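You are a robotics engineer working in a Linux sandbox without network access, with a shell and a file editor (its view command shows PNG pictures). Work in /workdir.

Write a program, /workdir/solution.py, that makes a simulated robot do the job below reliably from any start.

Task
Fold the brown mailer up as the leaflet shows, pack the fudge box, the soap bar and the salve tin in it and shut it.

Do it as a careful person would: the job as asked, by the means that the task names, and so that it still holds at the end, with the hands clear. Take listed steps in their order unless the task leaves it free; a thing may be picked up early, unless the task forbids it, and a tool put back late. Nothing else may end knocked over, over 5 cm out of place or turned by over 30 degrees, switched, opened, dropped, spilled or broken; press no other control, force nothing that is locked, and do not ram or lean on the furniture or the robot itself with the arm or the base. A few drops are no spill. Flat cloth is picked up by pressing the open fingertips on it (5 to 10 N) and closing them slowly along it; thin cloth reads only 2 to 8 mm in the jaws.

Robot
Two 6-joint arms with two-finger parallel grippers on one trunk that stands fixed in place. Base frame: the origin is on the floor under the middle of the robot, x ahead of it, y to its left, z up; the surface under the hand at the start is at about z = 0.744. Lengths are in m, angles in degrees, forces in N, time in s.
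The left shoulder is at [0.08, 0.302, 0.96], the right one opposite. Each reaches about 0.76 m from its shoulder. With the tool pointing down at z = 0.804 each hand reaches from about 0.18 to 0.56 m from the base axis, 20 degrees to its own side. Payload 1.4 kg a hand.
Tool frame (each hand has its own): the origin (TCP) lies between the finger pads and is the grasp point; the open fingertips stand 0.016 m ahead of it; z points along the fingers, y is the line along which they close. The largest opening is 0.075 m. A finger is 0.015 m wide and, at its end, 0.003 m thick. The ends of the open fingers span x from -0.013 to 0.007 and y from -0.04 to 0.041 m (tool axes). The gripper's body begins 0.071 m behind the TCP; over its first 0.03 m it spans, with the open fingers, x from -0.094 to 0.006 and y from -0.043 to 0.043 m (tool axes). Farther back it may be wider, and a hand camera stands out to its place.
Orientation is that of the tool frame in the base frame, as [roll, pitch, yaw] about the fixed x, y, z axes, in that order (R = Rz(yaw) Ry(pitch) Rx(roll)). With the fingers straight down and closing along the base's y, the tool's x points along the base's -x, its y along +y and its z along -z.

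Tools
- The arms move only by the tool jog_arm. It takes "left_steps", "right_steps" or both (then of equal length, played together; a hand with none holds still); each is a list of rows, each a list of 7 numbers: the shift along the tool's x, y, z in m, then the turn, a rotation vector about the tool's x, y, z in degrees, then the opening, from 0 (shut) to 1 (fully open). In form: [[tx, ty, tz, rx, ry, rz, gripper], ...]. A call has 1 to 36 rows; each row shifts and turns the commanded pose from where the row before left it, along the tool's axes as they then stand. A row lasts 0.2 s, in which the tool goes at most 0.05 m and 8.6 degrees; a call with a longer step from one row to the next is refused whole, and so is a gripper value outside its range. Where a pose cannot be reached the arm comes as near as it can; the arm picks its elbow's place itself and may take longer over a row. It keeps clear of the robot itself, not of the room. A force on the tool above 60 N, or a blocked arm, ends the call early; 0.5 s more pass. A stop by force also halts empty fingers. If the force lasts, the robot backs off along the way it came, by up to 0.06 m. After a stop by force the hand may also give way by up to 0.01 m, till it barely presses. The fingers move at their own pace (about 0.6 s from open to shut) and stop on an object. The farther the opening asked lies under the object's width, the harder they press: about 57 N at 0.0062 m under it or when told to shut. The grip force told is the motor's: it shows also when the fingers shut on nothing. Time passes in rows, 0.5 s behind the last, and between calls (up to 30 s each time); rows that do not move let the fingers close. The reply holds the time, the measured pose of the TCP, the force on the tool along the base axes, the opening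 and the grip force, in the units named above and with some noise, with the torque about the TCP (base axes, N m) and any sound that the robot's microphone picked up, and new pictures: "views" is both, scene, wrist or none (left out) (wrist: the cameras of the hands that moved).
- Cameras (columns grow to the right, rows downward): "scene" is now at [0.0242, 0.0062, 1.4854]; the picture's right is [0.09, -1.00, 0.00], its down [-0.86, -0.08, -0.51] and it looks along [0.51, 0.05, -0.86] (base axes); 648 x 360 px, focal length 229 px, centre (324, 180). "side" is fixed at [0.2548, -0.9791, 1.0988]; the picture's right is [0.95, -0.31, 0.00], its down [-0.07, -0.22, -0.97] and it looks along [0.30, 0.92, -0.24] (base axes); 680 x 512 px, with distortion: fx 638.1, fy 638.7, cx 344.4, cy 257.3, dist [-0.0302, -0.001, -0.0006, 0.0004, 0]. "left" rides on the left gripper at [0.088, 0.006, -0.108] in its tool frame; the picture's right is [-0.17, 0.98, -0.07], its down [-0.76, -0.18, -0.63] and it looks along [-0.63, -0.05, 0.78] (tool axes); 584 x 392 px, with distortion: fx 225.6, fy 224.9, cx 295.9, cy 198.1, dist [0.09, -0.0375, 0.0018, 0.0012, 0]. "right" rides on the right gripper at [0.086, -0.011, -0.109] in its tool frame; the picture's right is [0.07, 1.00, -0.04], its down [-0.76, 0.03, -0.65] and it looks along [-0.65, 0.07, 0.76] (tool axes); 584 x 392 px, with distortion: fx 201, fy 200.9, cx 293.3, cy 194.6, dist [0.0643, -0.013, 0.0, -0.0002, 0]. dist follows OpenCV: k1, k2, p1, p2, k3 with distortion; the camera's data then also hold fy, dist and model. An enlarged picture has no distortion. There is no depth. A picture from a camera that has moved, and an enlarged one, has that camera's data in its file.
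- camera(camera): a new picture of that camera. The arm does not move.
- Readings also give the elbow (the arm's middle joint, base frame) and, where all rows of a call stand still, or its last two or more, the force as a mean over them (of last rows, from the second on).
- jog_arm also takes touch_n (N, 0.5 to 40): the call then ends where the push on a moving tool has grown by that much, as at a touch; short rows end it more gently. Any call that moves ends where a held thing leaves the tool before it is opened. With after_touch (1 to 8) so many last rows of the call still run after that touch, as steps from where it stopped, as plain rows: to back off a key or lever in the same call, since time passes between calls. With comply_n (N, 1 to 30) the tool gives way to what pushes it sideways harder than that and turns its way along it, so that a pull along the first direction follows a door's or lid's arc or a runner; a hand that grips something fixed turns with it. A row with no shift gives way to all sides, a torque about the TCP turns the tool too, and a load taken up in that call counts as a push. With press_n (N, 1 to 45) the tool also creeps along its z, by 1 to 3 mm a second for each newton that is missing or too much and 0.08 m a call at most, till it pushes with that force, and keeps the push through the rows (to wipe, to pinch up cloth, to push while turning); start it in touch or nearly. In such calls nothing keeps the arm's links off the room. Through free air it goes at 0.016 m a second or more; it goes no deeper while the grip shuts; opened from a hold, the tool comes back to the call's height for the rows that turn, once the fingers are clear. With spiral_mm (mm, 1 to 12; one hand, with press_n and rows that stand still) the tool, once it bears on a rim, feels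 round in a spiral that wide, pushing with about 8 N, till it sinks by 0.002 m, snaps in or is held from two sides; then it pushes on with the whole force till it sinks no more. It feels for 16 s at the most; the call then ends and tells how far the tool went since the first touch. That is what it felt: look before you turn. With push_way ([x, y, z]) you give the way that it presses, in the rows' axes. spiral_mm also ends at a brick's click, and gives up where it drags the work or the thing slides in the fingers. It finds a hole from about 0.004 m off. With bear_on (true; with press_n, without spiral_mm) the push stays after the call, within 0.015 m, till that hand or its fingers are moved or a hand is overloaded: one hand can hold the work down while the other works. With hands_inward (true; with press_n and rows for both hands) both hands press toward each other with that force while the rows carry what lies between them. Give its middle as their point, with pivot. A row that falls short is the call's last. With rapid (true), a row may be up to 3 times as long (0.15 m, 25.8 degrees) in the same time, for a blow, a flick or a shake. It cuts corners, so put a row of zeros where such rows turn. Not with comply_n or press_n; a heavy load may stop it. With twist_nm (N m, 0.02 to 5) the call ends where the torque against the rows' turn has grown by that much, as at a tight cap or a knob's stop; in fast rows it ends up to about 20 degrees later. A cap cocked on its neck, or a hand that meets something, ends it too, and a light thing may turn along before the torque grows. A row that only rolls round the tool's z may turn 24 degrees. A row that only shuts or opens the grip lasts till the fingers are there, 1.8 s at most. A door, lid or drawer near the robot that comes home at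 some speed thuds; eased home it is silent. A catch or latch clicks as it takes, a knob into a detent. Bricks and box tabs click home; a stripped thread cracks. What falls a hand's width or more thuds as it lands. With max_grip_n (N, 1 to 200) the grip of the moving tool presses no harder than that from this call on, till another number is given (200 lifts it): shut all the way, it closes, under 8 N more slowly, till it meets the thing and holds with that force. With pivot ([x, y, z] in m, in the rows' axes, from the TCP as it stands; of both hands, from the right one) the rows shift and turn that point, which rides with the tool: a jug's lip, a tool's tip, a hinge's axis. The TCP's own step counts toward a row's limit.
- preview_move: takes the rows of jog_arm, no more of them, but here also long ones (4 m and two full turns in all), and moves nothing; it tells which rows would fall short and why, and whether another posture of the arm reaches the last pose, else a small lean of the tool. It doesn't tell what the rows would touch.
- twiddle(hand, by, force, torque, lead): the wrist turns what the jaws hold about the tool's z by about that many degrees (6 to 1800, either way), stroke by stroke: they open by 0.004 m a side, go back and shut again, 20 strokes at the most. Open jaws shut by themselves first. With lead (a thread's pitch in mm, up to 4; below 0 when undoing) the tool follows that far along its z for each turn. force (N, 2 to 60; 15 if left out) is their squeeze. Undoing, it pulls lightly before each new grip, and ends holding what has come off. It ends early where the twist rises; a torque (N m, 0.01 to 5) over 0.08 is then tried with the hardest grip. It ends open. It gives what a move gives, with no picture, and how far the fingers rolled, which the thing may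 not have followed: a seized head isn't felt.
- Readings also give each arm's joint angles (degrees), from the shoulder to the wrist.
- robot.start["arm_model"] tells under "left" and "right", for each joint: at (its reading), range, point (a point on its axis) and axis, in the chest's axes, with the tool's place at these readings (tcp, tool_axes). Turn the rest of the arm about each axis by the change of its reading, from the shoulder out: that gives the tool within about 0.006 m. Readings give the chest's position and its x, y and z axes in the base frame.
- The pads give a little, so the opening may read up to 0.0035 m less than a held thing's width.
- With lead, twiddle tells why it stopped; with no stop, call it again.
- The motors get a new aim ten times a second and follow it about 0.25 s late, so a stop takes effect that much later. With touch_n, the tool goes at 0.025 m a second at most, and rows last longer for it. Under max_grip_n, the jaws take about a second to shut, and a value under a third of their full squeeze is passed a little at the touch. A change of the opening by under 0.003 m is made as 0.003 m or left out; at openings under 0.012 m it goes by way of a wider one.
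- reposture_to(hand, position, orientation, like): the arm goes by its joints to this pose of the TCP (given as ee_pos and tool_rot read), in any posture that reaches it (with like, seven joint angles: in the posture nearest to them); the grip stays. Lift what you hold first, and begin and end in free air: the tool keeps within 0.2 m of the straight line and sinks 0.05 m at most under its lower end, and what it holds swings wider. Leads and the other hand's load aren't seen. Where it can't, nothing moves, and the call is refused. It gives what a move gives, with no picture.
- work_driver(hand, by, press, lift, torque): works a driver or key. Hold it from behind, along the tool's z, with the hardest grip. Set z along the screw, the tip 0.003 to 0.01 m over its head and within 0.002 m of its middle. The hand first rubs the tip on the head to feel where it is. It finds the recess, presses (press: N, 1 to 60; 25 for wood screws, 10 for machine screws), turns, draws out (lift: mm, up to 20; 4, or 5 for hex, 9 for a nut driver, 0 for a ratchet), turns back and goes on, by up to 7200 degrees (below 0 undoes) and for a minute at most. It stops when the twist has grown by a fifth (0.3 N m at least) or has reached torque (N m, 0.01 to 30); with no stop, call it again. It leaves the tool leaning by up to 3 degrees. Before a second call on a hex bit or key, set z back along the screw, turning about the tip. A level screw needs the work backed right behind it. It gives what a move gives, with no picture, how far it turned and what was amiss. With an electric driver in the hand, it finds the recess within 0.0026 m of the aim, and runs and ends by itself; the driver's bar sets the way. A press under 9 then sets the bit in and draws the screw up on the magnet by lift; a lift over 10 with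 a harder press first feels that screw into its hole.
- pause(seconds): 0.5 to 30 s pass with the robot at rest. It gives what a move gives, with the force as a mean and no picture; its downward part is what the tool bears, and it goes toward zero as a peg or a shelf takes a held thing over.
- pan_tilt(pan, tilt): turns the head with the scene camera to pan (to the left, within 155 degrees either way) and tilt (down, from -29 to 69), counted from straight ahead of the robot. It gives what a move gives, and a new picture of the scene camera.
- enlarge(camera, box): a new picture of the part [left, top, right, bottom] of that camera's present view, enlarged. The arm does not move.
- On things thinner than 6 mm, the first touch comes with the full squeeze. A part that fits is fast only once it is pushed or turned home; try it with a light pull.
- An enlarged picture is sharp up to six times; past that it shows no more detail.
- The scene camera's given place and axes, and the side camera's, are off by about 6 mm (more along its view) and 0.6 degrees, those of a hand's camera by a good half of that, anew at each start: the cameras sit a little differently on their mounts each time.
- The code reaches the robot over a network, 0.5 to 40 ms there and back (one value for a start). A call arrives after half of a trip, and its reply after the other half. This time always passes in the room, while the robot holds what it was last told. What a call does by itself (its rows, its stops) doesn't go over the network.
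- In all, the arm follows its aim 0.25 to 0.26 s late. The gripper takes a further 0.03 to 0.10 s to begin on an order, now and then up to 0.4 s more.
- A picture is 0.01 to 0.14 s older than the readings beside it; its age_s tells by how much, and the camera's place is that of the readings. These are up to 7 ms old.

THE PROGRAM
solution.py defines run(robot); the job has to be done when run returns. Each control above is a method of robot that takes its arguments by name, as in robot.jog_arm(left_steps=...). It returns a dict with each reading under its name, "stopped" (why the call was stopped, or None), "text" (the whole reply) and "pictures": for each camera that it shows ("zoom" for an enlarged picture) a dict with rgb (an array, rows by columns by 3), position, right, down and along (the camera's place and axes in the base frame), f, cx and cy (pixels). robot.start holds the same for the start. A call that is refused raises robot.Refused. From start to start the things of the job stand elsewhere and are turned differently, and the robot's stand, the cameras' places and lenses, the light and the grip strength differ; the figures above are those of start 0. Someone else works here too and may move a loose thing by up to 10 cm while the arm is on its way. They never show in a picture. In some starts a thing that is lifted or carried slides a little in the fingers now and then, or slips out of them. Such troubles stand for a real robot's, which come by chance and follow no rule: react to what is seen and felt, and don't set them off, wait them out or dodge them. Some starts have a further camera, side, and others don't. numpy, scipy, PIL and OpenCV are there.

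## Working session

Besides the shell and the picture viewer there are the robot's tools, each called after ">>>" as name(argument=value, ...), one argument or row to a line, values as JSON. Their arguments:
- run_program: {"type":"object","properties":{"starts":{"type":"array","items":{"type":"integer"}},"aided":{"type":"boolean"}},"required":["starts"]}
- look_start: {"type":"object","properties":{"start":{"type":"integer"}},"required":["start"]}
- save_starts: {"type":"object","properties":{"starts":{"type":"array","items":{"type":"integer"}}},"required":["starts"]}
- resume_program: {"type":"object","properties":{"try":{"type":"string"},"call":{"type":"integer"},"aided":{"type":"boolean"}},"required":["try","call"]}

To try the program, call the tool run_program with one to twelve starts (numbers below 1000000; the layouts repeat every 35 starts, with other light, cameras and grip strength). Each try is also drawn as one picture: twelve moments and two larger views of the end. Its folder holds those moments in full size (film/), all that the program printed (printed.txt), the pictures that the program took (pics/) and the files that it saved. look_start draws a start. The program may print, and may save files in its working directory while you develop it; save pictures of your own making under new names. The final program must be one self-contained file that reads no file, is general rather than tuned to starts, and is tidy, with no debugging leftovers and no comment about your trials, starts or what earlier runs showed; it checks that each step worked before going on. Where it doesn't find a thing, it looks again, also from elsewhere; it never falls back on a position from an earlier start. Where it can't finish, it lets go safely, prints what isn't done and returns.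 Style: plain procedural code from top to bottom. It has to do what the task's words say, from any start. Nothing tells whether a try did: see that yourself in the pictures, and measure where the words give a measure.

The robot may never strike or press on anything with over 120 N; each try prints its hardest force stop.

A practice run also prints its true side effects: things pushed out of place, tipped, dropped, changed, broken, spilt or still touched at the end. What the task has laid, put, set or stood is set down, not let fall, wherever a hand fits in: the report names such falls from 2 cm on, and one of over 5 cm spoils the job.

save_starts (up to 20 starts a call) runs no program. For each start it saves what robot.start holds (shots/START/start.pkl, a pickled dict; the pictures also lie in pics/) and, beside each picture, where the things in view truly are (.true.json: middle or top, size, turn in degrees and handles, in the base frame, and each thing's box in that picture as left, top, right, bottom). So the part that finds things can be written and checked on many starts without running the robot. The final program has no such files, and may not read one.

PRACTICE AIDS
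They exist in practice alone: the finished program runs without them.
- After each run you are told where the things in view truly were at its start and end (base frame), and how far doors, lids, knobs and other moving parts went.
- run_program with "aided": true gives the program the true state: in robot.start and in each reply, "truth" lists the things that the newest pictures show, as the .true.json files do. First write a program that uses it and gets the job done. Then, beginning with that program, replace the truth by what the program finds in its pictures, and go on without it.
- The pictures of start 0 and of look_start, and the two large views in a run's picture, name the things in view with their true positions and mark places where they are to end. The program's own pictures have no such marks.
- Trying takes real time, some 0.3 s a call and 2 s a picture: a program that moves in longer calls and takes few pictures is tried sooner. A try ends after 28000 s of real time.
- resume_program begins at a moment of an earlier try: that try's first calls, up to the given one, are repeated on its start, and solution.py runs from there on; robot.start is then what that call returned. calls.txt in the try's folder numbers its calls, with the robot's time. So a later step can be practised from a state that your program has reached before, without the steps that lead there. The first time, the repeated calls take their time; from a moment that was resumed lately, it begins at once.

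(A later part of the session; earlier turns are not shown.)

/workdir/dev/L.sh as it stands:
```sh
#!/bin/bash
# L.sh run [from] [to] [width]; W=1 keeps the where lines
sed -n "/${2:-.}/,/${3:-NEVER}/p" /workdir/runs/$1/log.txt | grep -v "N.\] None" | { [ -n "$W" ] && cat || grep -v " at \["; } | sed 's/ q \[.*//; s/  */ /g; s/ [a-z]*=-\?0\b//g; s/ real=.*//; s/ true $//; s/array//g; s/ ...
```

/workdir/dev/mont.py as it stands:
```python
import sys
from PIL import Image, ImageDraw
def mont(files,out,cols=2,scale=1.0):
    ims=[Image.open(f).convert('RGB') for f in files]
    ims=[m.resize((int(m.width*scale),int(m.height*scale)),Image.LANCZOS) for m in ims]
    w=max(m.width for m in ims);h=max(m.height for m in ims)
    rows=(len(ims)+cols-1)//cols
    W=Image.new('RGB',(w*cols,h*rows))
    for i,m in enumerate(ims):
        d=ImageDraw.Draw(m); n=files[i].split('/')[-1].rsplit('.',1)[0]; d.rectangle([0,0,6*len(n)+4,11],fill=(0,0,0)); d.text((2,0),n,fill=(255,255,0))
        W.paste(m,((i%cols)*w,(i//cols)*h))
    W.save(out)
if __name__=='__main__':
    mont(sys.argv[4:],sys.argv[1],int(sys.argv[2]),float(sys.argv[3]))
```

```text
truly, at the end (base frame, m): brown mailer middle [0.399, -0.015, 0.736], turned -90.0 degrees; fudge box middle [0.396, 0.425, 0.745], turned -135.0 degrees; brown mailer inside top [0.403, -0.014, 0.738], turned -90.0 degrees; soap bar middle [0.633, 0.269, 0.745], turned -46.0 degrees; salve tin middle [0.394, -0.505, 0.744], turned 43.0 degrees
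truly, parts that move: brown mailer right front ear turns from 90 (shut) to 0 (open) degrees: -0 at the start, -75.5 to 157.7 on the way, 91.1 at the end; brown mailer right wall top turns from 90 (shut) to 0 (open) degrees: 0 at the start, -0.4 to 0.1 on the way, 0 at the end; brown mailer right inner wall turns from 90 (shut) to 0 (open) degrees: 0 at the start, 0 to 0.4 on the way, 0.3 at the end; brown mailer right outer wall turns from 90 (shut) to 0 (open) degrees: -0 at the start, -0.1 to 0.6 on the way, 0.4 at the end; brown mailer right back ear turns from 90 (shut) to 0 (open) degrees: 0 at the start, -74.8 to 152.6 on the way, 88 at the end; brown mailer front wall turns from 90 (shut) to 0 (open) degrees: 0 at the start, 0 to 160.4 on the way, 90.4 at the end; brown mailer back wall turns from 90 (shut) to 0 (open) degrees: -0 at the start, -0 to 161.3 on the way, 80.2 at the end; brown mailer right lid wing turns from 90 (shut) to 0 (open) degrees: 0 at the start, 0 to 0.1 on the way, -0 at the end
FAILED laid 73 t=127 RuntimeError('an arm was stopped on its way') ['lay_square:284', 'push_blank:253', 'move:52', 'move:268']
FAILED box 398 t=572 RuntimeError('the tabs of the left wall did not click home') ['fold_sides:147', 'latch_side:138']
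FAILED box 447 t=661 RuntimeError('the left front ear does not stay in') ['fold_sides:145', 'raise_side:78', 'set_ears:60']
FAILED box 494 t=748 RuntimeError('the left front ear does not stay in') ['fold_sides:145', 'raise_side:78', 'set_ears:60']

start 87: the program ran to its end; ended at 625 s after 425 calls; force stops 0; side effects: none; picture: runs/123_start87/film.png
truly, at the start (base frame, m): brown mailer middle [0.471, 0.052, 0.734], turned 28.0 degrees; fudge box middle [0.383, -0.356, 0.743], turned 105.0 degrees; brown mailer inside top [0.469, 0.055, 0.736], turned 28.0 degrees; soap bar middle [0.279, 0.362, 0.743], turned 143.0 degrees; salve tin middle [0.482, 0.369, 0.742], turned 43.0 degrees; brown mailer left inner wall middle [0.292, -0.042, 0.734], turned to 0.0 degrees (shut 90.0, open 0.0); brown mailer left wall top middle [0.323, -0.026, 0.734], turned to 0.0 degrees (shut 90.0, open 0.0); brown mailer lid middle [0.386, 0.212, 0.734], turned to -0.0 degrees (shut 90.0, open 0.0); brown mailer left lid wing middle [0.288, 0.161, 0.734], turned to 0.0 degrees (shut 90.0, open 0.0); brown mailer left outer wall middle [0.355, -0.009, 0.734], turned to -0.0 degrees (shut 90.0, open 0.0); brown mailer tuck flap middle [0.346, 0.289, 0.734], turned to -0.0 degrees (shut 90.0, open 0.0); brown mailer left back ear middle [0.321, 0.075, 0.734], turned to 0.0 degrees (shut 90.0, open 0.0); brown mailer back wall middle [0.428, 0.133, 0.734], turned to -0.0 degrees (shut 90.0, open 0.0); brown mailer left front ear middle [0.405, -0.084, 0.734], turned to -0.0 degrees (shut 90.0, open 0.0); brown mailer right lid wing middle [0.484, 0.265, 0.734], turned to 0.0 degrees (shut 90.0, open 0.0); brown mailer right back ear middle [0.536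, 0.188, 0.734], turned to 0.0 degrees (shut 90.0, open 0.0)
truly, at the end (base frame, m): brown mailer middle [0.406, 0.0, 0.734], turned -88.0 degrees; fudge box middle [0.383, -0.356, 0.743], turned 105.0 degrees; brown mailer inside top [0.41, 0.0, 0.736], turned -88.0 degrees; soap bar middle [0.279, 0.362, 0.743], turned 143.0 degrees; salve tin middle [0.479, 0.454, 0.742], turned 43.0 degrees
truly, parts that move: brown mailer left inner wall turns from 90 (shut) to 0 (open) degrees: 0 at the start, 0 to 105 on the way, 57.2 at the end; brown mailer left wall top turns from 90 (shut) to 0 (open) degrees: 0 at the start, 0 to 25.6 on the way, 25.6 at the end; brown mailer lid turns from 90 (shut) to 0 (open) degrees: -0 at the start, -15.8 to 8.7 on the way, -3.2 at the end; brown mailer left lid wing turns from 90 (shut) to 0 (open) degrees: 0 at the start, 0 to 0.1 on the way, 0.1 at the end; brown mailer left outer wall turns from 90 (shut) to 0 (open) degrees: -0 at the start, -0 to 91.1 on the way, 52 at the end; brown mailer tuck flap turns from 90 (shut) to 0 (open) degrees: -0 at the start, -0 to 37.8 on the way, 15.9 at the end; brown mailer left back ear turns from 90 (shut) to 0 (open) degrees: 0 at the start, -73.2 to 149.7 on the way, 86.3 at the end; brown mailer back wall turns from 90 (shut) to 0 (open) degrees: -0 at the start, -0 to 160.9 on the way, 80.6 at the end
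FAILED box 318 t=453 RuntimeError('the tabs of the left wall did not click home') ['fold_sides:147', 'latch_side:138']
FAILED box 367 t=539 RuntimeError('the left front ear does not stay in') ['fold_sides:145', 'raise_side:78', 'set_ears:60']
FAILED box 418 t=614 RuntimeError('the left back ear does not stay in') ['fold_sides:145', 'raise_side:78', 'set_ears:60']

start 88: the program ran to its end; ended at 717 s after 540 calls; force stops 0; side effects: none; picture: runs/123_start88/film.png
truly, at the start (base frame, m): brown mailer middle [0.463, 0.053, 0.749], turned -71.0 degrees; fudge box middle [0.469, 0.457, 0.758], turned 138.0 degrees; brown mailer inside top [0.467, 0.054, 0.751], turned -71.0 degrees; soap bar middle [0.375, 0.368, 0.758], turned -24.0 degrees; salve tin middle [0.316, -0.119, 0.758], turned -11.0 degrees; brown mailer left inner wall middle [0.397, 0.244, 0.749], turned to 0.0 degrees (shut 90.0, open 0.0); brown mailer front wall middle [0.377, 0.023, 0.749], turned to 0.0 degrees (shut 90.0, open 0.0); brown mailer left wall top middle [0.408, 0.211, 0.749], turned to 0.0 degrees (shut 90.0, open 0.0); brown mailer right front ear middle [0.417, -0.091, 0.749], turned to -0.0 degrees (shut 90.0, open 0.0); brown mailer left front ear middle [0.338, 0.138, 0.749], turned to -0.0 degrees (shut 90.0, open 0.0); brown mailer left outer wall middle [0.42, 0.177, 0.749], turned to -0.0 degrees (shut 90.0, open 0.0); brown mailer left back ear middle [0.508, 0.197, 0.749], turned to 0.0 degrees (shut 90.0, open 0.0); brown mailer right outer wall middle [0.506, -0.071, 0.749], turned to -0.0 degrees (shut 90.0, open 0.0); brown mailer right wall top middle [0.517, -0.105, 0.749], turned to 0.0 degrees (shut 90.0, open 0.0); brown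 mailer right inner wall middle [0.529, -0.138, 0.749], turned to 0.0 degrees (shut 90.0, open 0.0); brown mailer left lid wing middle [0.599, 0.218, 0.749], turned to 0.0 degrees (shut 90.0, open 0.0)
truly, at the end (base frame, m): brown mailer middle [0.41, -0.019, 0.749], turned -93.0 degrees; fudge box middle [0.469, 0.457, 0.758], turned 138.0 degrees; brown mailer inside top [0.414, -0.019, 0.751], turned -93.0 degrees; soap bar middle [0.375, 0.368, 0.758], turned -24.0 degrees; salve tin middle [0.312, -0.337, 0.758], turned -11.0 degrees
truly, parts that move: brown mailer left inner wall turns from 90 (shut) to 0 (open) degrees: 0 at the start, 0 to 108.4 on the way, 64.6 at the end; brown mailer front wall turns from 90 (shut) to 0 (open) degrees: 0 at the start, 0 to 160.6 on the way, 91.3 at the end; brown mailer left wall top turns from 90 (shut) to 0 (open) degrees: 0 at the start, 0 to 15.3 on the way, 5.4 at the end; brown mailer right front ear turns from 90 (shut) to 0 (open) degrees: -0 at the start, -75.9 to 159.6 on the way, 74.4 at the end; brown mailer left front ear turns from 90 (shut) to 0 (open) degrees: -0 at the start, -75.9 to 158.8 on the way, 91.8 at the end; brown mailer left outer wall turns from 90 (shut) to 0 (open) degrees: -0 at the start, -0 to 91 on the way, 51.6 at the end; brown mailer left back ear turns from 90 (shut) to 0 (open) degrees: 0 at the start, -70.6 to 150.3 on the way, 86.7 at the end; brown mailer right outer wall turns from 90 (shut) to 0 (open) degrees: -0 at the start, -0 to 0.8 on the way, 0 at the end
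FAILED box 331 t=463 RuntimeError('the tabs of the left wall did not click home') ['fold_sides:147', 'latch_side:138']
FAILED box 446 t=614 RuntimeError('the left outer wall does not come up') ['fold_sides:145', 'raise_side:98']
FAILED box 533 t=707 RuntimeError('the left outer wall does not come up') ['fold_sides:145', 'raise_side:98']

start 89: the program ran to its end; ended at 640 s after 476 calls; force stops 1, the hardest at 68 N; side effects: fudge broken; picture: runs/123_start89/film.png
truly, at the start (base frame, m): brown mailer middle [0.289, 0.083, 0.751], turned -101.0 degrees; fudge box middle [0.486, 0.25, 0.76], turned 44.0 degrees; brown mailer inside top [0.293, 0.083, 0.753], turned -101.0 degrees; soap bar middle [0.413, 0.383, 0.76], turned 19.0 degrees; salve tin middle [0.346, -0.368, 0.758], turned -161.0 degrees; brown mailer right outer wall middle [0.265, -0.045, 0.751], turned to -0.0 degrees (shut 90.0, open 0.0); brown mailer left wall top middle [0.32, 0.247, 0.751], turned to 0.0 degrees (shut 90.0, open 0.0); brown mailer left outer wall middle [0.313, 0.212, 0.751], turned to -0.0 degrees (shut 90.0, open 0.0); brown mailer right wall top middle [0.259, -0.081, 0.751], turned to 0.0 degrees (shut 90.0, open 0.0); brown mailer left inner wall middle [0.326, 0.282, 0.751], turned to 0.0 degrees (shut 90.0, open 0.0); brown mailer right front ear middle [0.179, -0.019, 0.751], turned to -0.0 degrees (shut 90.0, open 0.0); brown mailer right back ear middle [0.356, -0.052, 0.751], turned to 0.0 degrees (shut 90.0, open 0.0); brown mailer left back ear middle [0.4, 0.186, 0.751], turned to 0.0 degrees (shut 90.0, open 0.0); brown mailer right inner wall middle [0.252, -0.115, 0.751], turned to 0.0 degrees (shut 90.0, open 0.0);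 brown mailer left front ear middle [0.223, 0.219, 0.751], turned to -0.0 degrees (shut 90.0, open 0.0); brown mailer front wall middle [0.2, 0.1, 0.751], turned to 0.0 degrees (shut 90.0, open 0.0)
truly, at the end (base frame, m): brown mailer middle [0.405, 0.009, 0.751], turned -92.0 degrees; fudge box middle [0.538, 0.431, 0.76], turned 45.0 degrees; brown mailer inside top [0.409, 0.009, 0.753], turned -92.0 degrees; soap bar middle [0.394, 0.447, 0.76], turned 19.0 degrees; salve tin middle [0.346, -0.368, 0.758], turned -161.0 degrees
truly, parts that move: brown mailer right outer wall turns from 90 (shut) to 0 (open) degrees: -0 at the start, -0 to 0.4 on the way, 0.1 at the end; brown mailer left wall top turns from 90 (shut) to 0 (open) degrees: 0 at the start, 0 to 15.5 on the way, 4.5 at the end; brown mailer left outer wall turns from 90 (shut) to 0 (open) degrees: -0 at the start, -0 to 80.6 on the way, 43.1 at the end; brown mailer right wall top turns from 90 (shut) to 0 (open) degrees: 0 at the start, -0.4 to 0 on the way, -0.3 at the end; brown mailer left inner wall turns from 90 (shut) to 0 (open) degrees: 0 at the start, 0 to 110.7 on the way, 62.9 at the end; brown mailer right front ear turns from 90 (shut) to 0 (open) degrees: -0 at the start, -75.1 to 158.1 on the way, 91.3 at the end; brown mailer right back ear turns from 90 (shut) to 0 (open) degrees: 0 at the start, -75.7 to 154.6 on the way, 89.1 at the end; brown mailer left back ear turns from 90 (shut) to 0 (open) degrees: 0 at the start, -75.7 to 153.4 on the way, 88 at the end
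FAILED box 313 t=470 RuntimeError('an arm was stopped on its way') ['fold_sides:147', 'latch_side:132', 'work:56', 'move:52', 'move:268']
FAILED box 392 t=552 RuntimeError('the left outer wall does not come up') ['fold_sides:145', 'raise_side:98']
FAILED box 469 t=629 RuntimeError('the left outer wall does not come up') ['fold_sides:145', 'raise_side:98']

start 90: the program ran to its end; ended at 379 s after 248 calls; force stops 1, the hardest at 78 N; side effects: farm box hangs over the edge; picture: runs/123_start90/film.png
truly, at the start (base frame, m): brown mailer middle [0.483, 0.014, 0.74], turned -59.0 degrees; fudge box middle [0.517, 0.262, 0.749], turned 97.0 degrees; brown mailer inside top [0.486, 0.016, 0.742], turned -59.0 degrees; soap bar middle [0.696, 0.272, 0.749], turned 2.0 degrees; salve tin middle [0.539, -0.288, 0.748], turned 110.0 degrees; brown mailer front wall middle [0.405, -0.033, 0.74], turned to 0.0 degrees (shut 90.0, open 0.0); brown mailer right front ear middle [0.468, -0.136, 0.74], turned to -0.0 degrees (shut 90.0, open 0.0); brown mailer left front ear middle [0.343, 0.071, 0.74], turned to -0.0 degrees (shut 90.0, open 0.0); brown mailer right outer wall middle [0.551, -0.098, 0.74], turned to -0.0 degrees (shut 90.0, open 0.0); brown mailer left outer wall middle [0.415, 0.126, 0.74], turned to -0.0 degrees (shut 90.0, open 0.0); brown mailer right wall top middle [0.569, -0.128, 0.74], turned to 0.0 degrees (shut 90.0, open 0.0); brown mailer left wall top middle [0.396, 0.157, 0.74], turned to 0.0 degrees (shut 90.0, open 0.0); brown mailer right inner wall middle [0.587, -0.159, 0.74], turned to 0.0 degrees (shut 90.0, open 0.0); brown mailer back wall middle [0.561, 0.062, 0.74], turned to -0.0 degrees (shut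 90.0, open 0.0); brown mailer left inner wall middle [0.378, 0.187, 0.74], turned to 0.0 degrees (shut 90.0, open 0.0); brown mailer right back ear middle [0.623, -0.043, 0.74], turned to 0.0 degrees (shut 90.0, open 0.0)
truly, at the end (base frame, m): brown mailer middle [0.382, -0.044, 0.741], turned -15.0 degrees; fudge box middle [0.558, 0.418, 0.749], turned 98.0 degrees; brown mailer inside top [0.383, -0.04, 0.742], turned -15.0 degrees; soap bar middle [0.696, 0.272, 0.749], turned 2.0 degrees; salve tin middle [0.537, -0.287, 0.748], turned 110.0 degrees
truly, parts that move: brown mailer front wall turns from 90 (shut) to 0 (open) degrees: 0 at the start, 0 to 160.4 on the way, 90.8 at the end; brown mailer right front ear turns from 90 (shut) to 0 (open) degrees: -0 at the start, -75.4 to -0 on the way, -40.6 at the end; brown mailer left front ear turns from 90 (shut) to 0 (open) degrees: -0 at the start, -75.4 to -0 on the way, -40.6 at the end; brown mailer right outer wall turns from 90 (shut) to 0 (open) degrees: -0 at the start, -0.4 to 0.1 on the way, -0.4 at the end; brown mailer left outer wall turns from 90 (shut) to 0 (open) degrees: -0 at the start, -0.6 to 0.2 on the way, -0.5 at the end; brown mailer right wall top turns from 90 (shut) to 0 (open) degrees: 0 at the start, -0.4 to 0 on the way, -0.4 at the end; brown mailer left wall top turns from 90 (shut) to 0 (open) degrees: 0 at the start, 0 to 0 on the way, -0 at the end; brown mailer right inner wall turns from 90 (shut) to 0 (open) degrees: 0 at the start, 0 to 0.5 on the way, 0.4 at the end
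FAILED ears 213 t=329 Refused('row 1 steps farther than a row can; nothing moved') ['fold_ears:68', 'set_ears:57', 'fold_ear:260', 'work:56', 'move:52', 'move:260', 'call:9', 'call:196', 'call:68']
FAILED ears 229 t=354 Refused('row 14 steps farther than a row can; nothing moved') ['fold_ears:65', 'shift_mailer:227', 'move:52', 'move:260', 'call:9', 'call:196', 'call:68']
FAILED ears 241 t=373 RuntimeError('an arm was stopped on its way') ['fold_ears:65', 'shift_mailer:224', 'travel:27', 'move:52', 'move:268']

start 92: the program ran to its end; ended at 869 s after 616 calls; force stops 0; side effects: none; picture: runs/123_start92/film.png
truly, at the start (base frame, m): brown mailer middle [0.429, -0.048, 0.733], turned 60.0 degrees; fudge box middle [0.386, 0.473, 0.742], turned 120.0 degrees; brown mailer inside top [0.426, -0.046, 0.734], turned 60.0 degrees; soap bar middle [0.32, 0.276, 0.741], turned -49.0 degrees; salve tin middle [0.387, -0.388, 0.741], turned 167.0 degrees; brown mailer right lid wing middle [0.328, 0.14, 0.733], turned to 0.0 degrees (shut 90.0, open 0.0); brown mailer left back ear middle [0.29, -0.107, 0.733], turned to 0.0 degrees (shut 90.0, open 0.0); brown mailer right back ear middle [0.413, 0.102, 0.733], turned to 0.0 degrees (shut 90.0, open 0.0); brown mailer left outer wall middle [0.363, -0.161, 0.733], turned to -0.0 degrees (shut 90.0, open 0.0); brown mailer left wall top middle [0.345, -0.192, 0.733], turned to 0.0 degrees (shut 90.0, open 0.0); brown mailer back wall middle [0.35, -0.002, 0.733], turned to -0.0 degrees (shut 90.0, open 0.0); brown mailer left lid wing middle [0.216, -0.052, 0.733], turned to 0.0 degrees (shut 90.0, open 0.0); brown mailer left inner wall middle [0.327, -0.223, 0.733], turned to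 0.0 degrees (shut 90.0, open 0.0); brown mailer right inner wall middle [0.531, 0.126, 0.733], turned to 0.0 degrees (shut 90.0, open 0.0); brown mailer right wall top middle [0.513, 0.096, 0.733], turned to 0.0 degrees (shut 90.0, open 0.0); brown mailer lid middle [0.273, 0.044, 0.733], turned to -0.0 degrees (shut 90.0, open 0.0)
truly, at the end (base frame, m): brown mailer middle [0.419, -0.009, 0.733], turned -90.0 degrees; fudge box middle [0.386, 0.473, 0.742], turned 120.0 degrees; brown mailer inside top [0.423, -0.009, 0.734], turned -90.0 degrees; soap bar middle [0.308, 0.368, 0.741], turned -49.0 degrees; salve tin middle [0.387, -0.388, 0.741], turned 167.0 degrees
truly, parts that move: brown mailer right lid wing turns from 90 (shut) to 0 (open) degrees: 0 at the start, 0 to 0.1 on the way, 0 at the end; brown mailer left back ear turns from 90 (shut) to 0 (open) degrees: 0 at the start, -65.2 to 153.1 on the way, 88.4 at the end; brown mailer right back ear turns from 90 (shut) to 0 (open) degrees: 0 at the start, -65.2 to 154.1 on the way, 88.8 at the end; brown mailer left outer wall turns from 90 (shut) to 0 (open) degrees: -0 at the start, -0 to 91 on the way, 51.9 at the end; brown mailer left wall top turns from 90 (shut) to 0 (open) degrees: 0 at the start, 0 to 24.8 on the way, 24.8 at the end; brown mailer back wall turns from 90 (shut) to 0 (open) degrees: -0 at the start, -0 to 159.6 on the way, 85.7 at the end; brown mailer left lid wing turns from 90 (shut) to 0 (open) degrees: 0 at the start, 0 to 0.3 on the way, 0.2 at the end; brown mailer left inner wall turns from 90 (shut) to 0 (open) degrees: 0 at the start, 0 to 106.1 on the way, 53.6 at the end
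FAILED box 329 t=477 RuntimeError('the tabs of the left wall did not click home') ['fold_sides:147', 'latch_side:138']
FAILED box 468 t=657 RuntimeError('the left outer wall does not come up') ['fold_sides:145', 'raise_side:98']
FAILED box 609 t=858 RuntimeError('the left outer wall does not come up') ['fold_sides:145', 'raise_side:98']

start 93: the program ran to its end; ended at 863 s after 699 calls; force stops 0; side effects: fudge box was let fall 3 cm into its place; picture: runs/123_start93/film.png
truly, at the start (base frame, m): brown mailer middle [0.354, -0.068, 0.742], turned -50.0 degrees; fudge box middle [0.342, 0.247, 0.751], turned 0.0 degrees; brown mailer inside top [0.357, -0.065, 0.743], turned -50.0 degrees; soap bar middle [0.491, 0.288, 0.75], turned -92.0 degrees; salve tin middle [0.345, -0.321, 0.749], turned -9.0 degrees; brown mailer front wall middle [0.285, -0.127, 0.742], turned to 0.0 degrees (shut 90.0, open 0.0); brown mailer left front ear middle [0.207, -0.034, 0.742], turned to -0.0 degrees (shut 90.0, open 0.0); brown mailer right front ear middle [0.364, -0.218, 0.742], turned to -0.0 degrees (shut 90.0, open 0.0); brown mailer left outer wall middle [0.269, 0.032, 0.742], turned to -0.0 degrees (shut 90.0, open 0.0); brown mailer right outer wall middle [0.439, -0.167, 0.742], turned to -0.0 degrees (shut 90.0, open 0.0); brown mailer back wall middle [0.424, -0.008, 0.742], turned to -0.0 degrees (shut 90.0, open 0.0); brown mailer left wall top middle [0.246, 0.059, 0.742], turned to -0.0 degrees (shut 90.0, open 0.0); brown mailer right wall top middle [0.462, -0.195, 0.742], turned to 0.0 degrees (shut 90.0, open 0.0); brown mailer left back ear middle [0.344, 0.083, 0.742], turned to 0.0 degrees (shut 90.0, open 0.0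); brown mailer right back ear middle [0.501, -0.101, 0.742], turned to 0.0 degrees (shut 90.0, open 0.0); brown mailer left inner wall middle [0.223, 0.086, 0.742], turned to -0.0 degrees (shut 90.0, open 0.0)
truly, at the end (base frame, m): soap bar middle [0.418, -0.057, 0.753], turned -178.0 degrees
truly, parts that move: brown mailer front wall turns from 90 (shut) to 0 (open) degrees: 0 at the start, -0.1 to 160.7 on the way, 89.3 at the end; brown mailer left front ear turns from 90 (shut) to 0 (open) degrees: -0 at the start, -76.5 to 160.9 on the way, 89.5 at the end; brown mailer right front ear turns from 90 (shut) to 0 (open) degrees: -0 at the start, -76.5 to 156.2 on the way, 89.5 at the end; brown mailer left outer wall turns from 90 (shut) to 0 (open) degrees: -0 at the start, -0 to 90.4 on the way, 89.6 at the end; brown mailer right outer wall turns from 90 (shut) to 0 (open) degrees: -0 at the start, -0 to 90.4 on the way, 89.6 at the end; brown mailer back wall turns from 90 (shut) to 0 (open) degrees: -0 at the start, -0 to 160.6 on the way, 91.1 at the end; brown mailer left wall top turns from 90 (shut) to 0 (open) degrees: -0 at the start, -0 to 94.9 on the way, 94.9 at the end; brown mailer right wall top turns from 90 (shut) to 0 (open) degrees: 0 at the start, -0.3 to 88.9 on the way, 88.8 at the end

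start 94: the program ran to its end; ended at 643 s after 489 calls; force stops 0; side effects: none; picture: runs/123_start94/film.png
truly, at the start (base frame, m): brown mailer middle [0.372, 0.004, 0.732], turned -42.0 degrees; fudge box middle [0.382, 0.309, 0.741], turned 169.0 degrees; brown mailer inside top [0.375, 0.007, 0.734], turned -42.0 degrees; soap bar middle [0.286, 0.228, 0.741], turned 62.0 degrees; salve tin middle [0.25, -0.271, 0.74], turned -87.0 degrees; brown mailer front wall middle [0.312, -0.064, 0.732], turned to 0.0 degrees (shut 90.0, open 0.0); brown mailer left back ear middle [0.341, 0.152, 0.732], turned to 0.0 degrees (shut 90.0, open 0.0); brown mailer left lid wing middle [0.41, 0.214, 0.732], turned to 0.0 degrees (shut 90.0, open 0.0); brown mailer right front ear middle [0.403, -0.144, 0.732], turned to -0.0 degrees (shut 90.0, open 0.0); brown mailer left wall top middle [0.247, 0.115, 0.732], turned to 0.0 degrees (shut 90.0, open 0.0); brown mailer left inner wall middle [0.221, 0.138, 0.732], turned to 0.0 degrees (shut 90.0, open 0.0); brown mailer left outer wall middle [0.274, 0.091, 0.732], turned to -0.0 degrees (shut 90.0, open 0.0); brown mailer left front ear middle [0.222, 0.017, 0.732], turned to -0.0 degrees (shut 90.0, open 0.0); brown mailer right outer wall middle [0.47, -0.083, 0.732], turned to -0.0 degrees (shut 90.0, open 0.0); brown mailer back wall middle [0.433, 0.073, 0.732], turned to -0.0 degrees (shut 90.0, open 0.0); brown mailer lid middle [0.493, 0.14, 0.732], turned to -0.0 degrees (shut 90.0, open 0.0)
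truly, at the end (base frame, m): brown mailer middle [0.404, 0.004, 0.732], turned -89.0 degrees; fudge box middle [0.355, 0.41, 0.741], turned 169.0 degrees; brown mailer inside top [0.408, 0.004, 0.734], turned -89.0 degrees; soap bar middle [0.299, 0.515, 0.741], turned 62.0 degrees; salve tin middle [0.25, -0.271, 0.74], turned -87.0 degrees
truly, parts that move: brown mailer front wall turns from 90 (shut) to 0 (open) degrees: 0 at the start, 0 to 160.6 on the way, 92.1 at the end; brown mailer left back ear turns from 90 (shut) to 0 (open) degrees: 0 at the start, -76.5 to 156.2 on the way, 89.2 at the end; brown mailer left lid wing turns from 90 (shut) to 0 (open) degrees: 0 at the start, 0 to 0.2 on the way, 0.2 at the end; brown mailer right front ear turns from 90 (shut) to 0 (open) degrees: -0 at the start, -75.7 to 157.8 on the way, 91.2 at the end; brown mailer left wall top turns from 90 (shut) to 0 (open) degrees: 0 at the start, 0 to 25.7 on the way, 12.2 at the end; brown mailer left inner wall turns from 90 (shut) to 0 (open) degrees: 0 at the start, 0 to 155.3 on the way, 92.4 at the end; brown mailer left outer wall turns from 90 (shut) to 0 (open) degrees: -0 at the start, -0 to 91 on the way, 12.3 at the end; brown mailer left front ear turns from 90 (shut) to 0 (open) degrees: -0 at the start, -75.7 to 157.2 on the way, 88.2 at the end
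FAILED box 312 t=448 RuntimeError('the tabs of the left wall did not click home') ['fold_sides:147', 'latch_side:138']
FAILED box 403 t=551 RuntimeError('the tabs of the left wall did not click home') ['fold_sides:147', 'latch_side:138']
FAILED box 482 t=632 RuntimeError('the left outer wall does not come up') ['fold_sides:145', 'raise_side:98']

start 95: the program ran to its end; ended at 754 s after 567 calls; force stops 0; side effects: none; picture: runs/123_start95/film.png
truly, at the start (base frame, m): brown mailer middle [0.413, -0.044, 0.743], turned -162.0 degrees; fudge box middle [0.322, 0.108, 0.752], turned 45.0 degrees; brown mailer inside top [0.414, -0.048, 0.745], turned -162.0 degrees; soap bar middle [0.474, 0.319, 0.751], turned 177.0 degrees; salve tin middle [0.299, -0.495, 0.751], turned 51.0 degrees; brown mailer front wall middle [0.384, 0.042, 0.743], turned to 0.0 degrees (shut 90.0, open 0.0); brown mailer right front ear middle [0.27, 0.003, 0.743], turned to -0.0 degrees (shut 90.0, open 0.0); brown mailer right outer wall middle [0.289, -0.086, 0.743], turned to -0.0 degrees (shut 90.0, open 0.0); brown mailer right back ear middle [0.326, -0.168, 0.743], turned to 0.0 degrees (shut 90.0, open 0.0); brown mailer right wall top middle [0.255, -0.097, 0.743], turned to -0.0 degrees (shut 90.0, open 0.0); brown mailer right inner wall middle [0.221, -0.108, 0.743], turned to -0.0 degrees (shut 90.0, open 0.0); brown mailer left front ear middle [0.5, 0.079, 0.743], turned to -0.0 degrees (shut 90.0, open 0.0); brown mailer back wall middle [0.442, -0.131, 0.743], turned to -0.0 degrees (shut 90.0, open 0.0); brown mailer right lid wing middle [0.365, -0.252, 0.743], turned to 0.0 degrees (shut 90.0, open 0.0); brown mailer lid middle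 [0.47, -0.217, 0.743], turned to -0.0 degrees (shut 90.0, open 0.0); brown mailer left outer wall middle [0.537, -0.003, 0.743], turned to -0.0 degrees (shut 90.0, open 0.0)
truly, at the end (base frame, m): brown mailer middle [0.415, 0.018, 0.743], turned -90.0 degrees; fudge box middle [0.527, 0.451, 0.752], turned 45.0 degrees; brown mailer inside top [0.419, 0.018, 0.745], turned -90.0 degrees; soap bar middle [0.409, 0.448, 0.751], turned 177.0 degrees; salve tin middle [0.299, -0.495, 0.751], turned 51.0 degrees
truly, parts that move: brown mailer front wall turns from 90 (shut) to 0 (open) degrees: 0 at the start, 0 to 160.5 on the way, 90.7 at the end; brown mailer right front ear turns from 90 (shut) to 0 (open) degrees: -0 at the start, -75.6 to 157.7 on the way, 88.7 at the end; brown mailer right outer wall turns from 90 (shut) to 0 (open) degrees: -0 at the start, -0 to 0.8 on the way, 0.3 at the end; brown mailer right back ear turns from 90 (shut) to 0 (open) degrees: 0 at the start, -52.8 to 149.4 on the way, 86 at the end; brown mailer right wall top turns from 90 (shut) to 0 (open) degrees: -0 at the start, -0.4 to -0 on the way, -0.4 at the end; brown mailer right inner wall turns from 90 (shut) to 0 (open) degrees: -0 at the start, -0 to 0.5 on the way, 0.3 at the end; brown mailer left front ear turns from 90 (shut) to 0 (open) degrees: -0 at the start, -75.6 to 164.6 on the way, 88.6 at the end; brown mailer back wall turns from 90 (shut) to 0 (open) degrees: -0 at the start, -0 to 156.7 on the way, 86.9 at the end
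FAILED box 376 t=534 RuntimeError('the tabs of the left wall did not click home') ['fold_sides:147', 'latch_side:138']
FAILED box 481 t=663 RuntimeError('the tabs of the left wall did not click home') ['fold_sides:147', 'latch_side:138']
FAILED box 560 t=743 RuntimeError('the left outer wall does not come up') ['fold_sides:145', 'raise_side:98']
```

```bash
cd /workdir && for s in 77 80 87 88 92 93 76; do echo "== $s"; W=1 dev/L.sh 123_start$s "SAVED ears" "FAILED\|SAVED box" 200 | head -24; done 2>&1 | cut -c1-200 | head -150; cat dev/v.sh
```

```text
== 77
SAVED ears at call 240 t=374
slide 246 t=381 moved 1,0,0.0 fw=90 | err 0.7,-0.2,-0.3 true lfe=92 rfe=89
right_back_wall 252 t=390 moved 0,-1,0.0 bw=89 | err 0.8,-0.5,-0.3 true lfe=92 rfe=89
257 61 63 left at [-194. -34.5 64.7] err [ 5.6 -3.5 0.2] F [ 3.9 -2.1 -4.2] gap 75.0
 lfe=92 lwt=4 lbe=88 liw=26
raise_side 266 t=410 moved 0,0,0.0 low=80 lwt=30 liw=22 | err 0.4,-0.7,0.0 true lfe=92 lwt=10 liw=42 rfe=89
268 left at [-104.6 13.9 28.3] err [-25.3 -6.1 5.8] F [ 1.7 3.5 -8.8] gap 47.7
 lfe=88 l=-7 low=61 fw=91 lwt=8 lbe=87 liw=90 bw=89
273 left at [-116.4 -49.9 64.2] err [-20.9 -10.1 -6.8] F [ 5.6 6.9 -25.4] gap 57.3
 lfe=87 l=-7 low=42 fw=91 lwt=13 lbe=84 liw=109 bw=89
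277 left at [-116.2 -52.1 60.2] err [-23.2 -12.3 -10.7] F [ 6.9 6.9 -28.8] gap 57.3
 lfe=87 l=-7 low=42 fw=90 lwt=13 lbe=84 liw=109 bw=89
281 left at [-117. -50. 63.6] err [-21.5 -10.2 -7.4] F [ 3.9 5. -27. ] gap 57.3
 lfe=87 l=-7 low=42 fw=90 lwt=13 lbe=84 liw=109 bw=89
285 left at [-116.9 -52.2 59.7] err [-23.9 -12.3 -11.2] F [ 6.6 7.5 -29.7] gap 57.3
 lfe=87 l=-7 low=42 fw=90 lwt=13 lbe=84 liw=109 bw=89
289 left at [-115.7 -49. 65.8] err [-20.2 -9.1 -5.1] F [ 4.2 5.9 -17.1] gap 57.3
 lfe=87 l=-7 low=42 fw=90 lwt=13 lbe=84 liw=109 bw=89
293 left at [-116.2 -52.7 59.4] err [-23.2 -12.8 -11.5] F [ 6.9 5.7 -30.4] gap 57.3
 lfe=87 l=-7 low=42 fw=90 lwt=13 lbe=84 liw=109 bw=89
297 left at [-109.9 -51.3 63. ] err [-21.2 -11.7 -7.8] F [ 9.9 8.9 -29. ] gap 56.1
 lfe=87 l=-7 low=48 fw=90 lwt=10 lbe=84 liw=110 bw=89
301 left at [-116.1 -52.6 60.2] err [-23.1 -12.8 -10.8] F [ 4.6 5. -31.3] gap 56.1
 lfe=87 l=-7 low=43 fw=90 lwt=10 lbe=84 liw=110 bw=89
== 80
SAVED ears at call 287 t=426
slide 293 t=433 moved -0,-0,-0.0 fw=92 | err 0.6,-0.4,-0.0
right_back_wall 299 t=443 moved 0,0,-0.0 bw=87 | err 0.6,-0.3,-0.0 true
304 61 63 left at [-193.7 -33.9 64.2] err [ 5.9 -2.9 -0.3] F [ 3.1 -1.4 -3.4] gap 75.1
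 lfe=89 lwt=6 liw=24 lbe=90
raise_side 313 t=463 moved -0,0,-0.3 t=29 low=76 lwt=15 liw=15 | err -0.6,-0.7,-0.1 true low=81 liw=37
315 left at [-104.5 16.3 28.2] err [-25.2 -3.7 5.7] F [ 1.6 3.6 -8.7] gap 46.7
 bw=87 lfe=88 fw=91 l=-3 low=61 lwt=13 liw=85 lbe=86
320 left at [-117.6 -50.8 69.2] err [-22.1 -11. -1.8] F [ 4.5 14.5 -31.6] gap 54.8
 bw=87 lfe=86 fw=90 l=-3 low=42 lwt=17 liw=95 lbe=82
324 left at [-118.5 -51. 60.8] err [-25.5 -11.2 -10.1] F [ 5.3 10.4 -29.7] gap 61.6
 bw=87 lfe=86 fw=90 l=-3 low=34 lwt=18 liw=104 lbe=80
328 left at [-119. -50. 62.6] err [-23.5 -10.2 -8.3] F [ 4.1 7. -26.9] gap 61.6
 bw=87 lfe=86 fw=90 l=-3 low=33 lwt=18 liw=104 lbe=80
332 left at [-118.3 -52.7 58.9] err [-25.3 -12.9 -12. ] F [ 6.7 8.3 -29.6] gap 61.6
 bw=87 lfe=86 fw=90 l=-3 low=33 lwt=17 liw=104 lbe=80
336 left at [-119. -48.4 65.7] err [-23.5 -8.5 -5.3] F [ 3.7 6.6 -16.2] gap 61.6
 bw=87 lfe=86 fw=90 l=-3 low=33 lwt=17 liw=104 lbe=79
340 left at [-118.6 -52.2 58.9] err [-25.6 -12.4 -12.1] F [ 6.5 8.9 -31.6] gap 61.6
 bw=87 lfe=86 fw=90 l=-3 low=33 lwt=17 liw=104 lbe=79
344 left at [-110.7 -49. 65.6] err [-22. -9.4 -5.2] F [ 5.1 9.6 -29.5] gap 59.4
 bw=87 lfe=86 fw=90 l=-3 low=40 lwt=17 liw=103 lbe=79
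348 left at [-118.5 -52. 60. ] err [-25.5 -12.2 -11. ] F [ 4.4 6.4 -30.9] gap 59.1
 bw=87 lfe=85 fw=90 l=-3 low=35 lwt=17 liw=103 lbe=77
== 87
SAVED ears at call 245 t=380
slide 251 t=387 moved 0,-1,-0.5 fw=94 | err 0.8,-2.3,-0.2 true rfe=90
right_back_wall 257 t=396 moved 0,0,-0.0 bw=88 | err 0.8,-1.7,-0.3 true rfe=90
262 61 61 left at [-196.6 -35.2 62.9] err [ 3. -4.2 -1.6] F [ 4.4 -1.4 -3.8] gap 75.0
 liw=21 lwt=5 lbe=86 lfe=93
raise_side 271 t=416 moved -0,1,-0.3 low=83 lwt=28 liw=17 | err -0.6,-1.3,-0.2 true lwt=12 liw=35 rfe=90
273 left at [-103.7 14.9 28.9] err [-24.4 -5.1 6.4] F [ 0.2 4. -10.6] gap 46.9
 liw=85 lwt=13 l=-3 low=60 lbe=86 bw=89 lfe=88 fw=91
278 left at [-118.4 -51.2 65.7] err [-22.9 -11.4 -5.2] F [ 4.6 11.7 -29.1] gap 61.6
 liw=103 lwt=17 l=-3 low=34 lbe=82 bw=89 lfe=86 fw=91
282 left at [-118.6 -53.3 60.3] err [-25.6 -13.5 -10.7] F [ 6.8 8.3 -28.9] gap 62.7
 liw=105 lwt=17 l=-3 low=32 lbe=81 bw=89 lfe=86 fw=90
286 left at [-119.2 -51.3 62.8] err [-23.7 -11.5 -8.2] F [ 4.4 7.3 -28. ] gap 62.7
 liw=105 lwt=17 l=-3 low=32 lbe=81 bw=89 lfe=86 fw=90
290 left at [-119.1 -53.9 59.4] err [-26.1 -14.1 -11.6] F [ 6.6 8.1 -30.7] gap 62.7
 liw=105 lwt=16 l=-3 low=32 lbe=81 bw=89 lfe=86 fw=90
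294 left at [-118. -50.1 65.4] err [-22.5 -10.3 -5.6] F [ 4.4 6.1 -16.7] gap 62.7
 liw=105 lwt=16 l=-3 low=32 lbe=81 bw=89 lfe=86 fw=91
298 left at [-119.3 -53.8 59.4] err [-26.3 -13.9 -11.5] F [ 6.6 8.1 -31.2] gap 62.7
 liw=105 lwt=16 l=-3 low=31 lbe=81 bw=89 lfe=86 fw=90
302 left at [-111.3 -52. 64.2] err [-22.6 -12.3 -6.6] F [ 5.8 9. -28.9] gap 60.1
 liw=104 lwt=16 l=-3 low=39 lbe=80 bw=89 lfe=86 fw=90
306 left at [-119.3 -53.4 60.7] err [-26.3 -13.6 -10.3] F [ 4.6 6.7 -30.6] gap 60.1
 liw=104 lwt=16 l=-3 low=34 lbe=79 bw=89 lfe=85 fw=90
== 88
SAVED ears at call 255 t=387
slide 261 t=394 moved 0,-1,-0.8 fw=94 | err 0.2,-0.6,-0.5 true
right_back_wall 267 t=403 moved 0,1,-0.0 bw=89 | err 0.2,0.0,-0.6 true l=-2
272 61 64 left at [-192.5 -34.9 65.1] err [ 7.1 -3.9 0.5] F [ 3.7 -2.1 -4.1] gap 74.7
 liw=25 lwt=4 lfe=92 lbe=87
raise_side 281 t=423 moved 0,0,-0.0 low=76 lwt=15 liw=15 | err 0.0,-0.2,-0.2 true l=-2 low=81 lwt=11 liw=40
283 left at [-103. 13.5 28.3] err [-23.7 -6.5 5.8] F [-1.2 1.2 -5.5] gap 47.1
 liw=90 fw=91 lwt=10 lfe=88 low=59 lbe=84 bw=86 l=-2
288 left at [-112.9 -46. 65.6] err [-17.4 -6.1 -5.4] F [ 3.4 2.4 -19.2] gap 57.6
 liw=106 fw=90 lwt=15 lfe=85 low=36 lbe=78 bw=86 l=-2
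292 left at [-112.3 -47.6 63.1] err [-19.3 -7.8 -7.8] F [ 6.9 4.7 -25.8] gap 57.6
 liw=106 fw=89 lwt=15 lfe=84 low=37 lbe=78 bw=86 l=-2
296 left at [-112.7 -46.6 65. ] err [-17.2 -6.8 -5.9] F [ 3.7 4.2 -24.6] gap 57.6
 liw=107 fw=90 lwt=15 lfe=85 low=36 lbe=78 bw=86 l=-2
300 left at [-113.5 -48.4 61. ] err [-20.5 -8.6 -10. ] F [ 6.4 4.9 -27.1] gap 57.6
 liw=107 fw=90 lwt=14 lfe=85 low=36 lbe=78 bw=86 l=-2
304 left at [-111. -44.1 67.3] err [-15.5 -4.3 -3.7] F [ 3.4 3.5 -12.9] gap 57.4
 liw=107 fw=89 lwt=14 lfe=85 low=37 lbe=78 bw=86 l=-2
308 left at [-112.8 -47.8 61.2] err [-19.8 -8. -9.7] F [ 5.9 4. -26.2] gap 57.4
 liw=108 fw=89 lwt=13 lfe=85 low=37 lbe=78 bw=86 l=-2
312 left at [-105.4 -46.6 65.3] err [-16.7 -7. -5.5] F [ 8.2 6.6 -27.3] gap 55.7
 liw=108 fw=90 lwt=11 lfe=86 low=44 lbe=80 bw=86 l=-2
316 left at [-113. -49.1 62. ] err [-20. -9.2 -9. ] F [ 3.1 2.6 -29.1] gap 55.5
 liw=108 fw=90 lwt=11 lfe=85 low=40 lbe=78 bw=86 l=-2
== 92
SAVED ears at call 256 t=401
slide 262 t=408 moved 0,0,-0.0 fw=92 | err 1.1,-0.6,-0.1
right_back_wall 268 t=418 moved 0,0,-0.0 bw=88 | err 1.1,-0.5,-0.0
273 61 66 left at [-190.5 -34.9 65.2] err [ 9.1 -3.9 0.7] F [ 3.6 -3. -3.2] gap 75.1
 lbe=88 lwt=5 liw=25 lfe=90
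raise_side 282 t=438 moved 0,-0,-0.0 t=27 low=78 lwt=32 liw=23 | err 0.9,-0.8,0.3 true low=81 lwt=11 liw=39
284 left at [-105. 14.6 26.5] err [-25.7 -5.4 4. ] F [ 2.1 2. -6.2] gap 47.6
 lbe=84 low=59 lwt=11 bw=88 liw=90 fw=91 lfe=88
289 left at [-115.6 -48.2 71.7] err [-20.1 -8.4 0.7] F [ 5.1 8.3 -28. ] gap 55.1
 lbe=80 low=41 lwt=14 bw=88 liw=99 fw=90 lfe=86
293 left at [-116.4 -49.5 62.8] err [-23.4 -9.6 -8.2] F [ 6.3 7.5 -28.9] gap 59.5
 lbe=79 low=36 lwt=15 bw=88 liw=104 fw=90 lfe=86
297 left at [-117.7 -47.8 64.8] err [-22.2 -8. -6.2] F [ 4.5 6. -25.8] gap 59.8
 lbe=79 low=35 lwt=15 bw=88 liw=105 fw=90 lfe=85
301 left at [-117. -50.5 61.2] err [-24. -10.6 -9.8] F [ 6.6 6.4 -28. ] gap 59.5
 lbe=79 low=35 lwt=15 bw=88 liw=105 fw=90 lfe=85
305 left at [-116.4 -45.5 67.5] err [-20.9 -5.6 -3.5] F [ 3.8 2.9 -13.5] gap 59.8
 lbe=78 low=35 lwt=15 bw=88 liw=105 fw=90 lfe=85
309 left at [-117.4 -49.8 60.6] err [-24.4 -10. -10.4] F [ 7. 5.6 -28.9] gap 59.8
 lbe=78 low=34 lwt=15 bw=88 liw=106 fw=90 lfe=85
313 left at [-108.3 -46.9 67.3] err [-19.6 -7.3 -3.5] F [ 5.7 7.6 -28.1] gap 58.1
 lbe=79 low=42 lwt=15 bw=88 liw=105 fw=90 lfe=86
317 left at [-118.1 -51.3 61. ] err [-25.1 -11.5 -10. ] F [ 3.7 3.5 -29.1] gap 58.1
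 lbe=77 low=37 lwt=15 bw=88 liw=105 fw=90 lfe=85
== 93
SAVED ears at call 251 t=393
slide 257 t=401 moved -0,2,0.0 fw=91 | err -0.2,-0.6,-0.1 true
right_back_wall 263 t=410 moved 0,-1,0.0 bw=88 | err 0.5,-1.1,-0.1
268 61 66 left at [-187.9 -38. 58.7] err [11.7 -7. -5.8] F [ 2.4 -2.6 0.4] gap 74.6
 lfe=93 low=2 lwt=8 lbe=87 liw=7
raise_side 277 t=430 moved 0,0,0.0 low=90 lwt=16 liw=15 | err -0.6,-1.5,0.5
279 left at [-76.9 18.6 24.5] err [ 2.4 -1.4 2. ] F [ 0.7 3.2 -3.8] gap 30.8
 fw=91 lfe=90 low=90 bw=87 lwt=90 lbe=90 liw=72 l=-1
283 NOTE ['heard: click, click', 'stopped in row 3 (left hand): the held thing left the tool; the commanded pose is now the measured one'] stopped in row 3 (left hand): the held thing left the tool; t
release 293 t=448 moved -0,2,-0.2 | err -0.9,-0.7,0.3
 lfe=90 low=90 lwt=91 lbe=90 liw=88
slide 302 t=456 moved 0,-2,0.8 fw=92 | err -0.5,-1.8,0.8
307 61 66 right at [186.9 -38.2 57.7] err [-12.7 -7.2 -6.9] F [-2.3 -2.2 0.2] gap 74.8
 rfe=90 row=3 rwt=7 rbe=90 riw=7
raise_side 316 t=475 moved -3,-0,0.0 row=88 rwt=18 riw=16 | err -2.7,-2.0,0.6
318 right at [76.9 18.5 24.2] err [-2.4 -1.5 1.7] F [-0.3 2.3 -2.9] gap 30.6
 fw=91 rfe=90 row=90 bw=88 lwt=91 rwt=86 rbe=90 l=-1 riw=78
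322 NOTE ['heard: click, click', 'stopped in row 3 (right hand): the held thing left the tool; the commanded pose is now the measured one'] stopped in row 3 (right hand): the held thing left the tool;
release 332 t=493 moved 0,2,-0.2 | err -0.2,-0.5,0.3
 rfe=90 row=90 rwt=89 rbe=90 riw=90
SAVED box at call 336 t=495
== 76
SAVED ears at call 283 t=434
slide 289 t=441 moved -1,-5,0.0 fw=92 | err 0.4,-0.8,-0.1
#!/bin/bash
# v.sh cols scale [grep] [sed range] [run]
R=${5:-$(ls -d /workdir/runs/* | tail -1)}
rm -f /workdir/pics/m.png
python3 /workdir/dev/mont.py /workdir/pics/m.png $1 $2 $(ls $R/pics/*.png | grep -v /000_ | grep -E "${3:-.}" | sed -n "${4:-p}")
```

```bash
cd /workdir && sed -n '/^def raise_side/,$p' dev/f_sides_pry.py
```

```text
def raise_side(hand):
    s, name = ACROSS[hand], hand + ' outer wall'
    for _ in range(4):
        set_ears(hand)
        for _ in range(3):
            if state['folds']['back wall'] < 85:
                right_back_wall(hand)
        if sum(state['folds'][f'{hand} {part}'] for part in ('outer wall', 'wall top', 'inner wall')) < 12:
            lift_flap(hand, {'frame': crease_frame(hand + ' wall top', -31), 'reach': lambda a: 72.7, 'moment': 0.17}, 45,
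                      lambda a: leaning(-s * np.clip(a, 6, 25), np.interp(a, (3, 45), (4, 20)), (0, -1)))
        else:
            travel({hand: tool_at(on(s * 255, -3, 70), leaning(-s * 27, 31, (0, -1)))}, floor=70)
        some(hand)
        scoop_flap(hand, {'name': name, 'frame': crease_frame(name, -3), 'moment': 0.15, 'depth': 16,
                          'reach': lambda a: np.interp(a, (8, 26, 70, 100), (133, 121, 124, 128)),
                          'tool': lambda a: leaning(-s * np.interp(a, (50, 100), (27, 20)), 31, (0, -1))}, 100)
        place = state['mailer']
        observe({name: 88, hand + ' wall top': 15, hand + ' inner wall': 15})
        if state['folds'][name] > 60:
            state['mailer'] = place
            return
        let_go(hand)
        observe({joint: 75 * ('ear' in joint) for joint in JOINTS if hand in joint})
    require(False, f'the {name} does not come up')


def side_stop(hand, point, tilt, gap, force=(0, 0, 0), back=0):
    """The stop that puts the inner fingertip on a point, given in the frame of the side's floor crease."""
    frame, R = crease_frame(hand + ' outer wall', -3), leaning(-ACROSS[hand] * tilt, 31, (0, -1))
    part = pad(R, -frame[:3, 0], gap + back)
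    return stop(tool_at(carry(frame, mm(*point)), R, part), gap, frame[:3, :3] @ force, part)


def roll_side(hand):
    """One finger rolls the inner wall over the ears and down, while the other keeps the outer wall up."""
    path = []
    for fold in [*range(34, 131, 6), *range(134, 167, 4)]:
        point = polar(65, 90) + polar(6.9, np.interp(fold, (30, 130), (100, 155))) + polar(47, 90 + fold, 1.5)
        pull = np.interp(fold, (80, 125, 160), (0, 0.6, 0))
        path.append(side_stop(hand, point, np.interp(fold, (30, 90), (20, 0)),
                              np.interp(fold, (40, 75, 110, 130), (0, 66, 66, 6 - point[0])),
                              np.interp(fold, (20, 45), (1.5, 2.6)) * polar(pull, 90 + fold, -1),
                              np.interp(fold, (70, 110), (5, 0))))
    work(hand, path + [side_stop(hand, (-19, 0, 21), -a, 26 + a / 2, (3, 0, 0)) for a in (3, 7, 10)], wait=0.2)
    look(hand)
    work(hand, [side_stop(hand, (-5, 0, 23), -10, 0, (1, 0, 0))], wait=0.8, max_grip_n=40)
    look(hand)


def latch_side(hand):
    """Pinch the double wall and rock the hand, which drives the tabs into their slots."""
    before = state['clicks']
    for _ in range(3):
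        work(hand, [side_stop(hand, (-4, 0, 25), -a, 0, (a / 3, 0, -min(a, 8))) for a in (5, 0, 0, 3, 6, 9, 12, 14, 16)],
             wait=1)
        look(hand)
        if state['clicks'] > before:
            break
        work(hand, [side_stop(hand, (-8, 0, 23), -a, 12 + a * 0.7, (2, 0, 0)) for a in (16, 8, 0)])
    free = side_stop(hand, (-20, 0, 25), 0, 34)
    work(hand, [side_stop(hand, (-12, 0, 25), -14, 30), free, stop(backed(free['pose'], 85))], max_grip_n=200)
    require(state['clicks'] > before, f'the tabs of the {hand} wall did not click home')


def fold_sides():
    """Each side wall is raised, rolled over the ears and latched; a press on its top seats the tabs."""
    for hand in [hand for hand in HANDS if hand + ' wall top' not in state['locked']]:
        hold_front(OTHER[hand])
        raise_side(hand)
        roll_side(hand)
        latch_side(hand)
        state['locked'] += [name for name in JOINTS if hand in name and 'wing' not in name]
        state['folds'].update(dict.fromkeys(state['locked'], 90))
        release(OTHER[hand])
        some(hand)
        press_on(hand, tool_at(on(ACROSS[hand] * 90, -3, 68.5), leaning(0, 25, (ACROSS[hand], 0))), 22, floor=35)
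        call('pause', seconds=1)
        look(hand)
        let_go(hand)
        observe({})
    state['locked'] += ['front wall', 'back wall']
    state['folds'].update(dict.fromkeys(state['locked'], 90))
```

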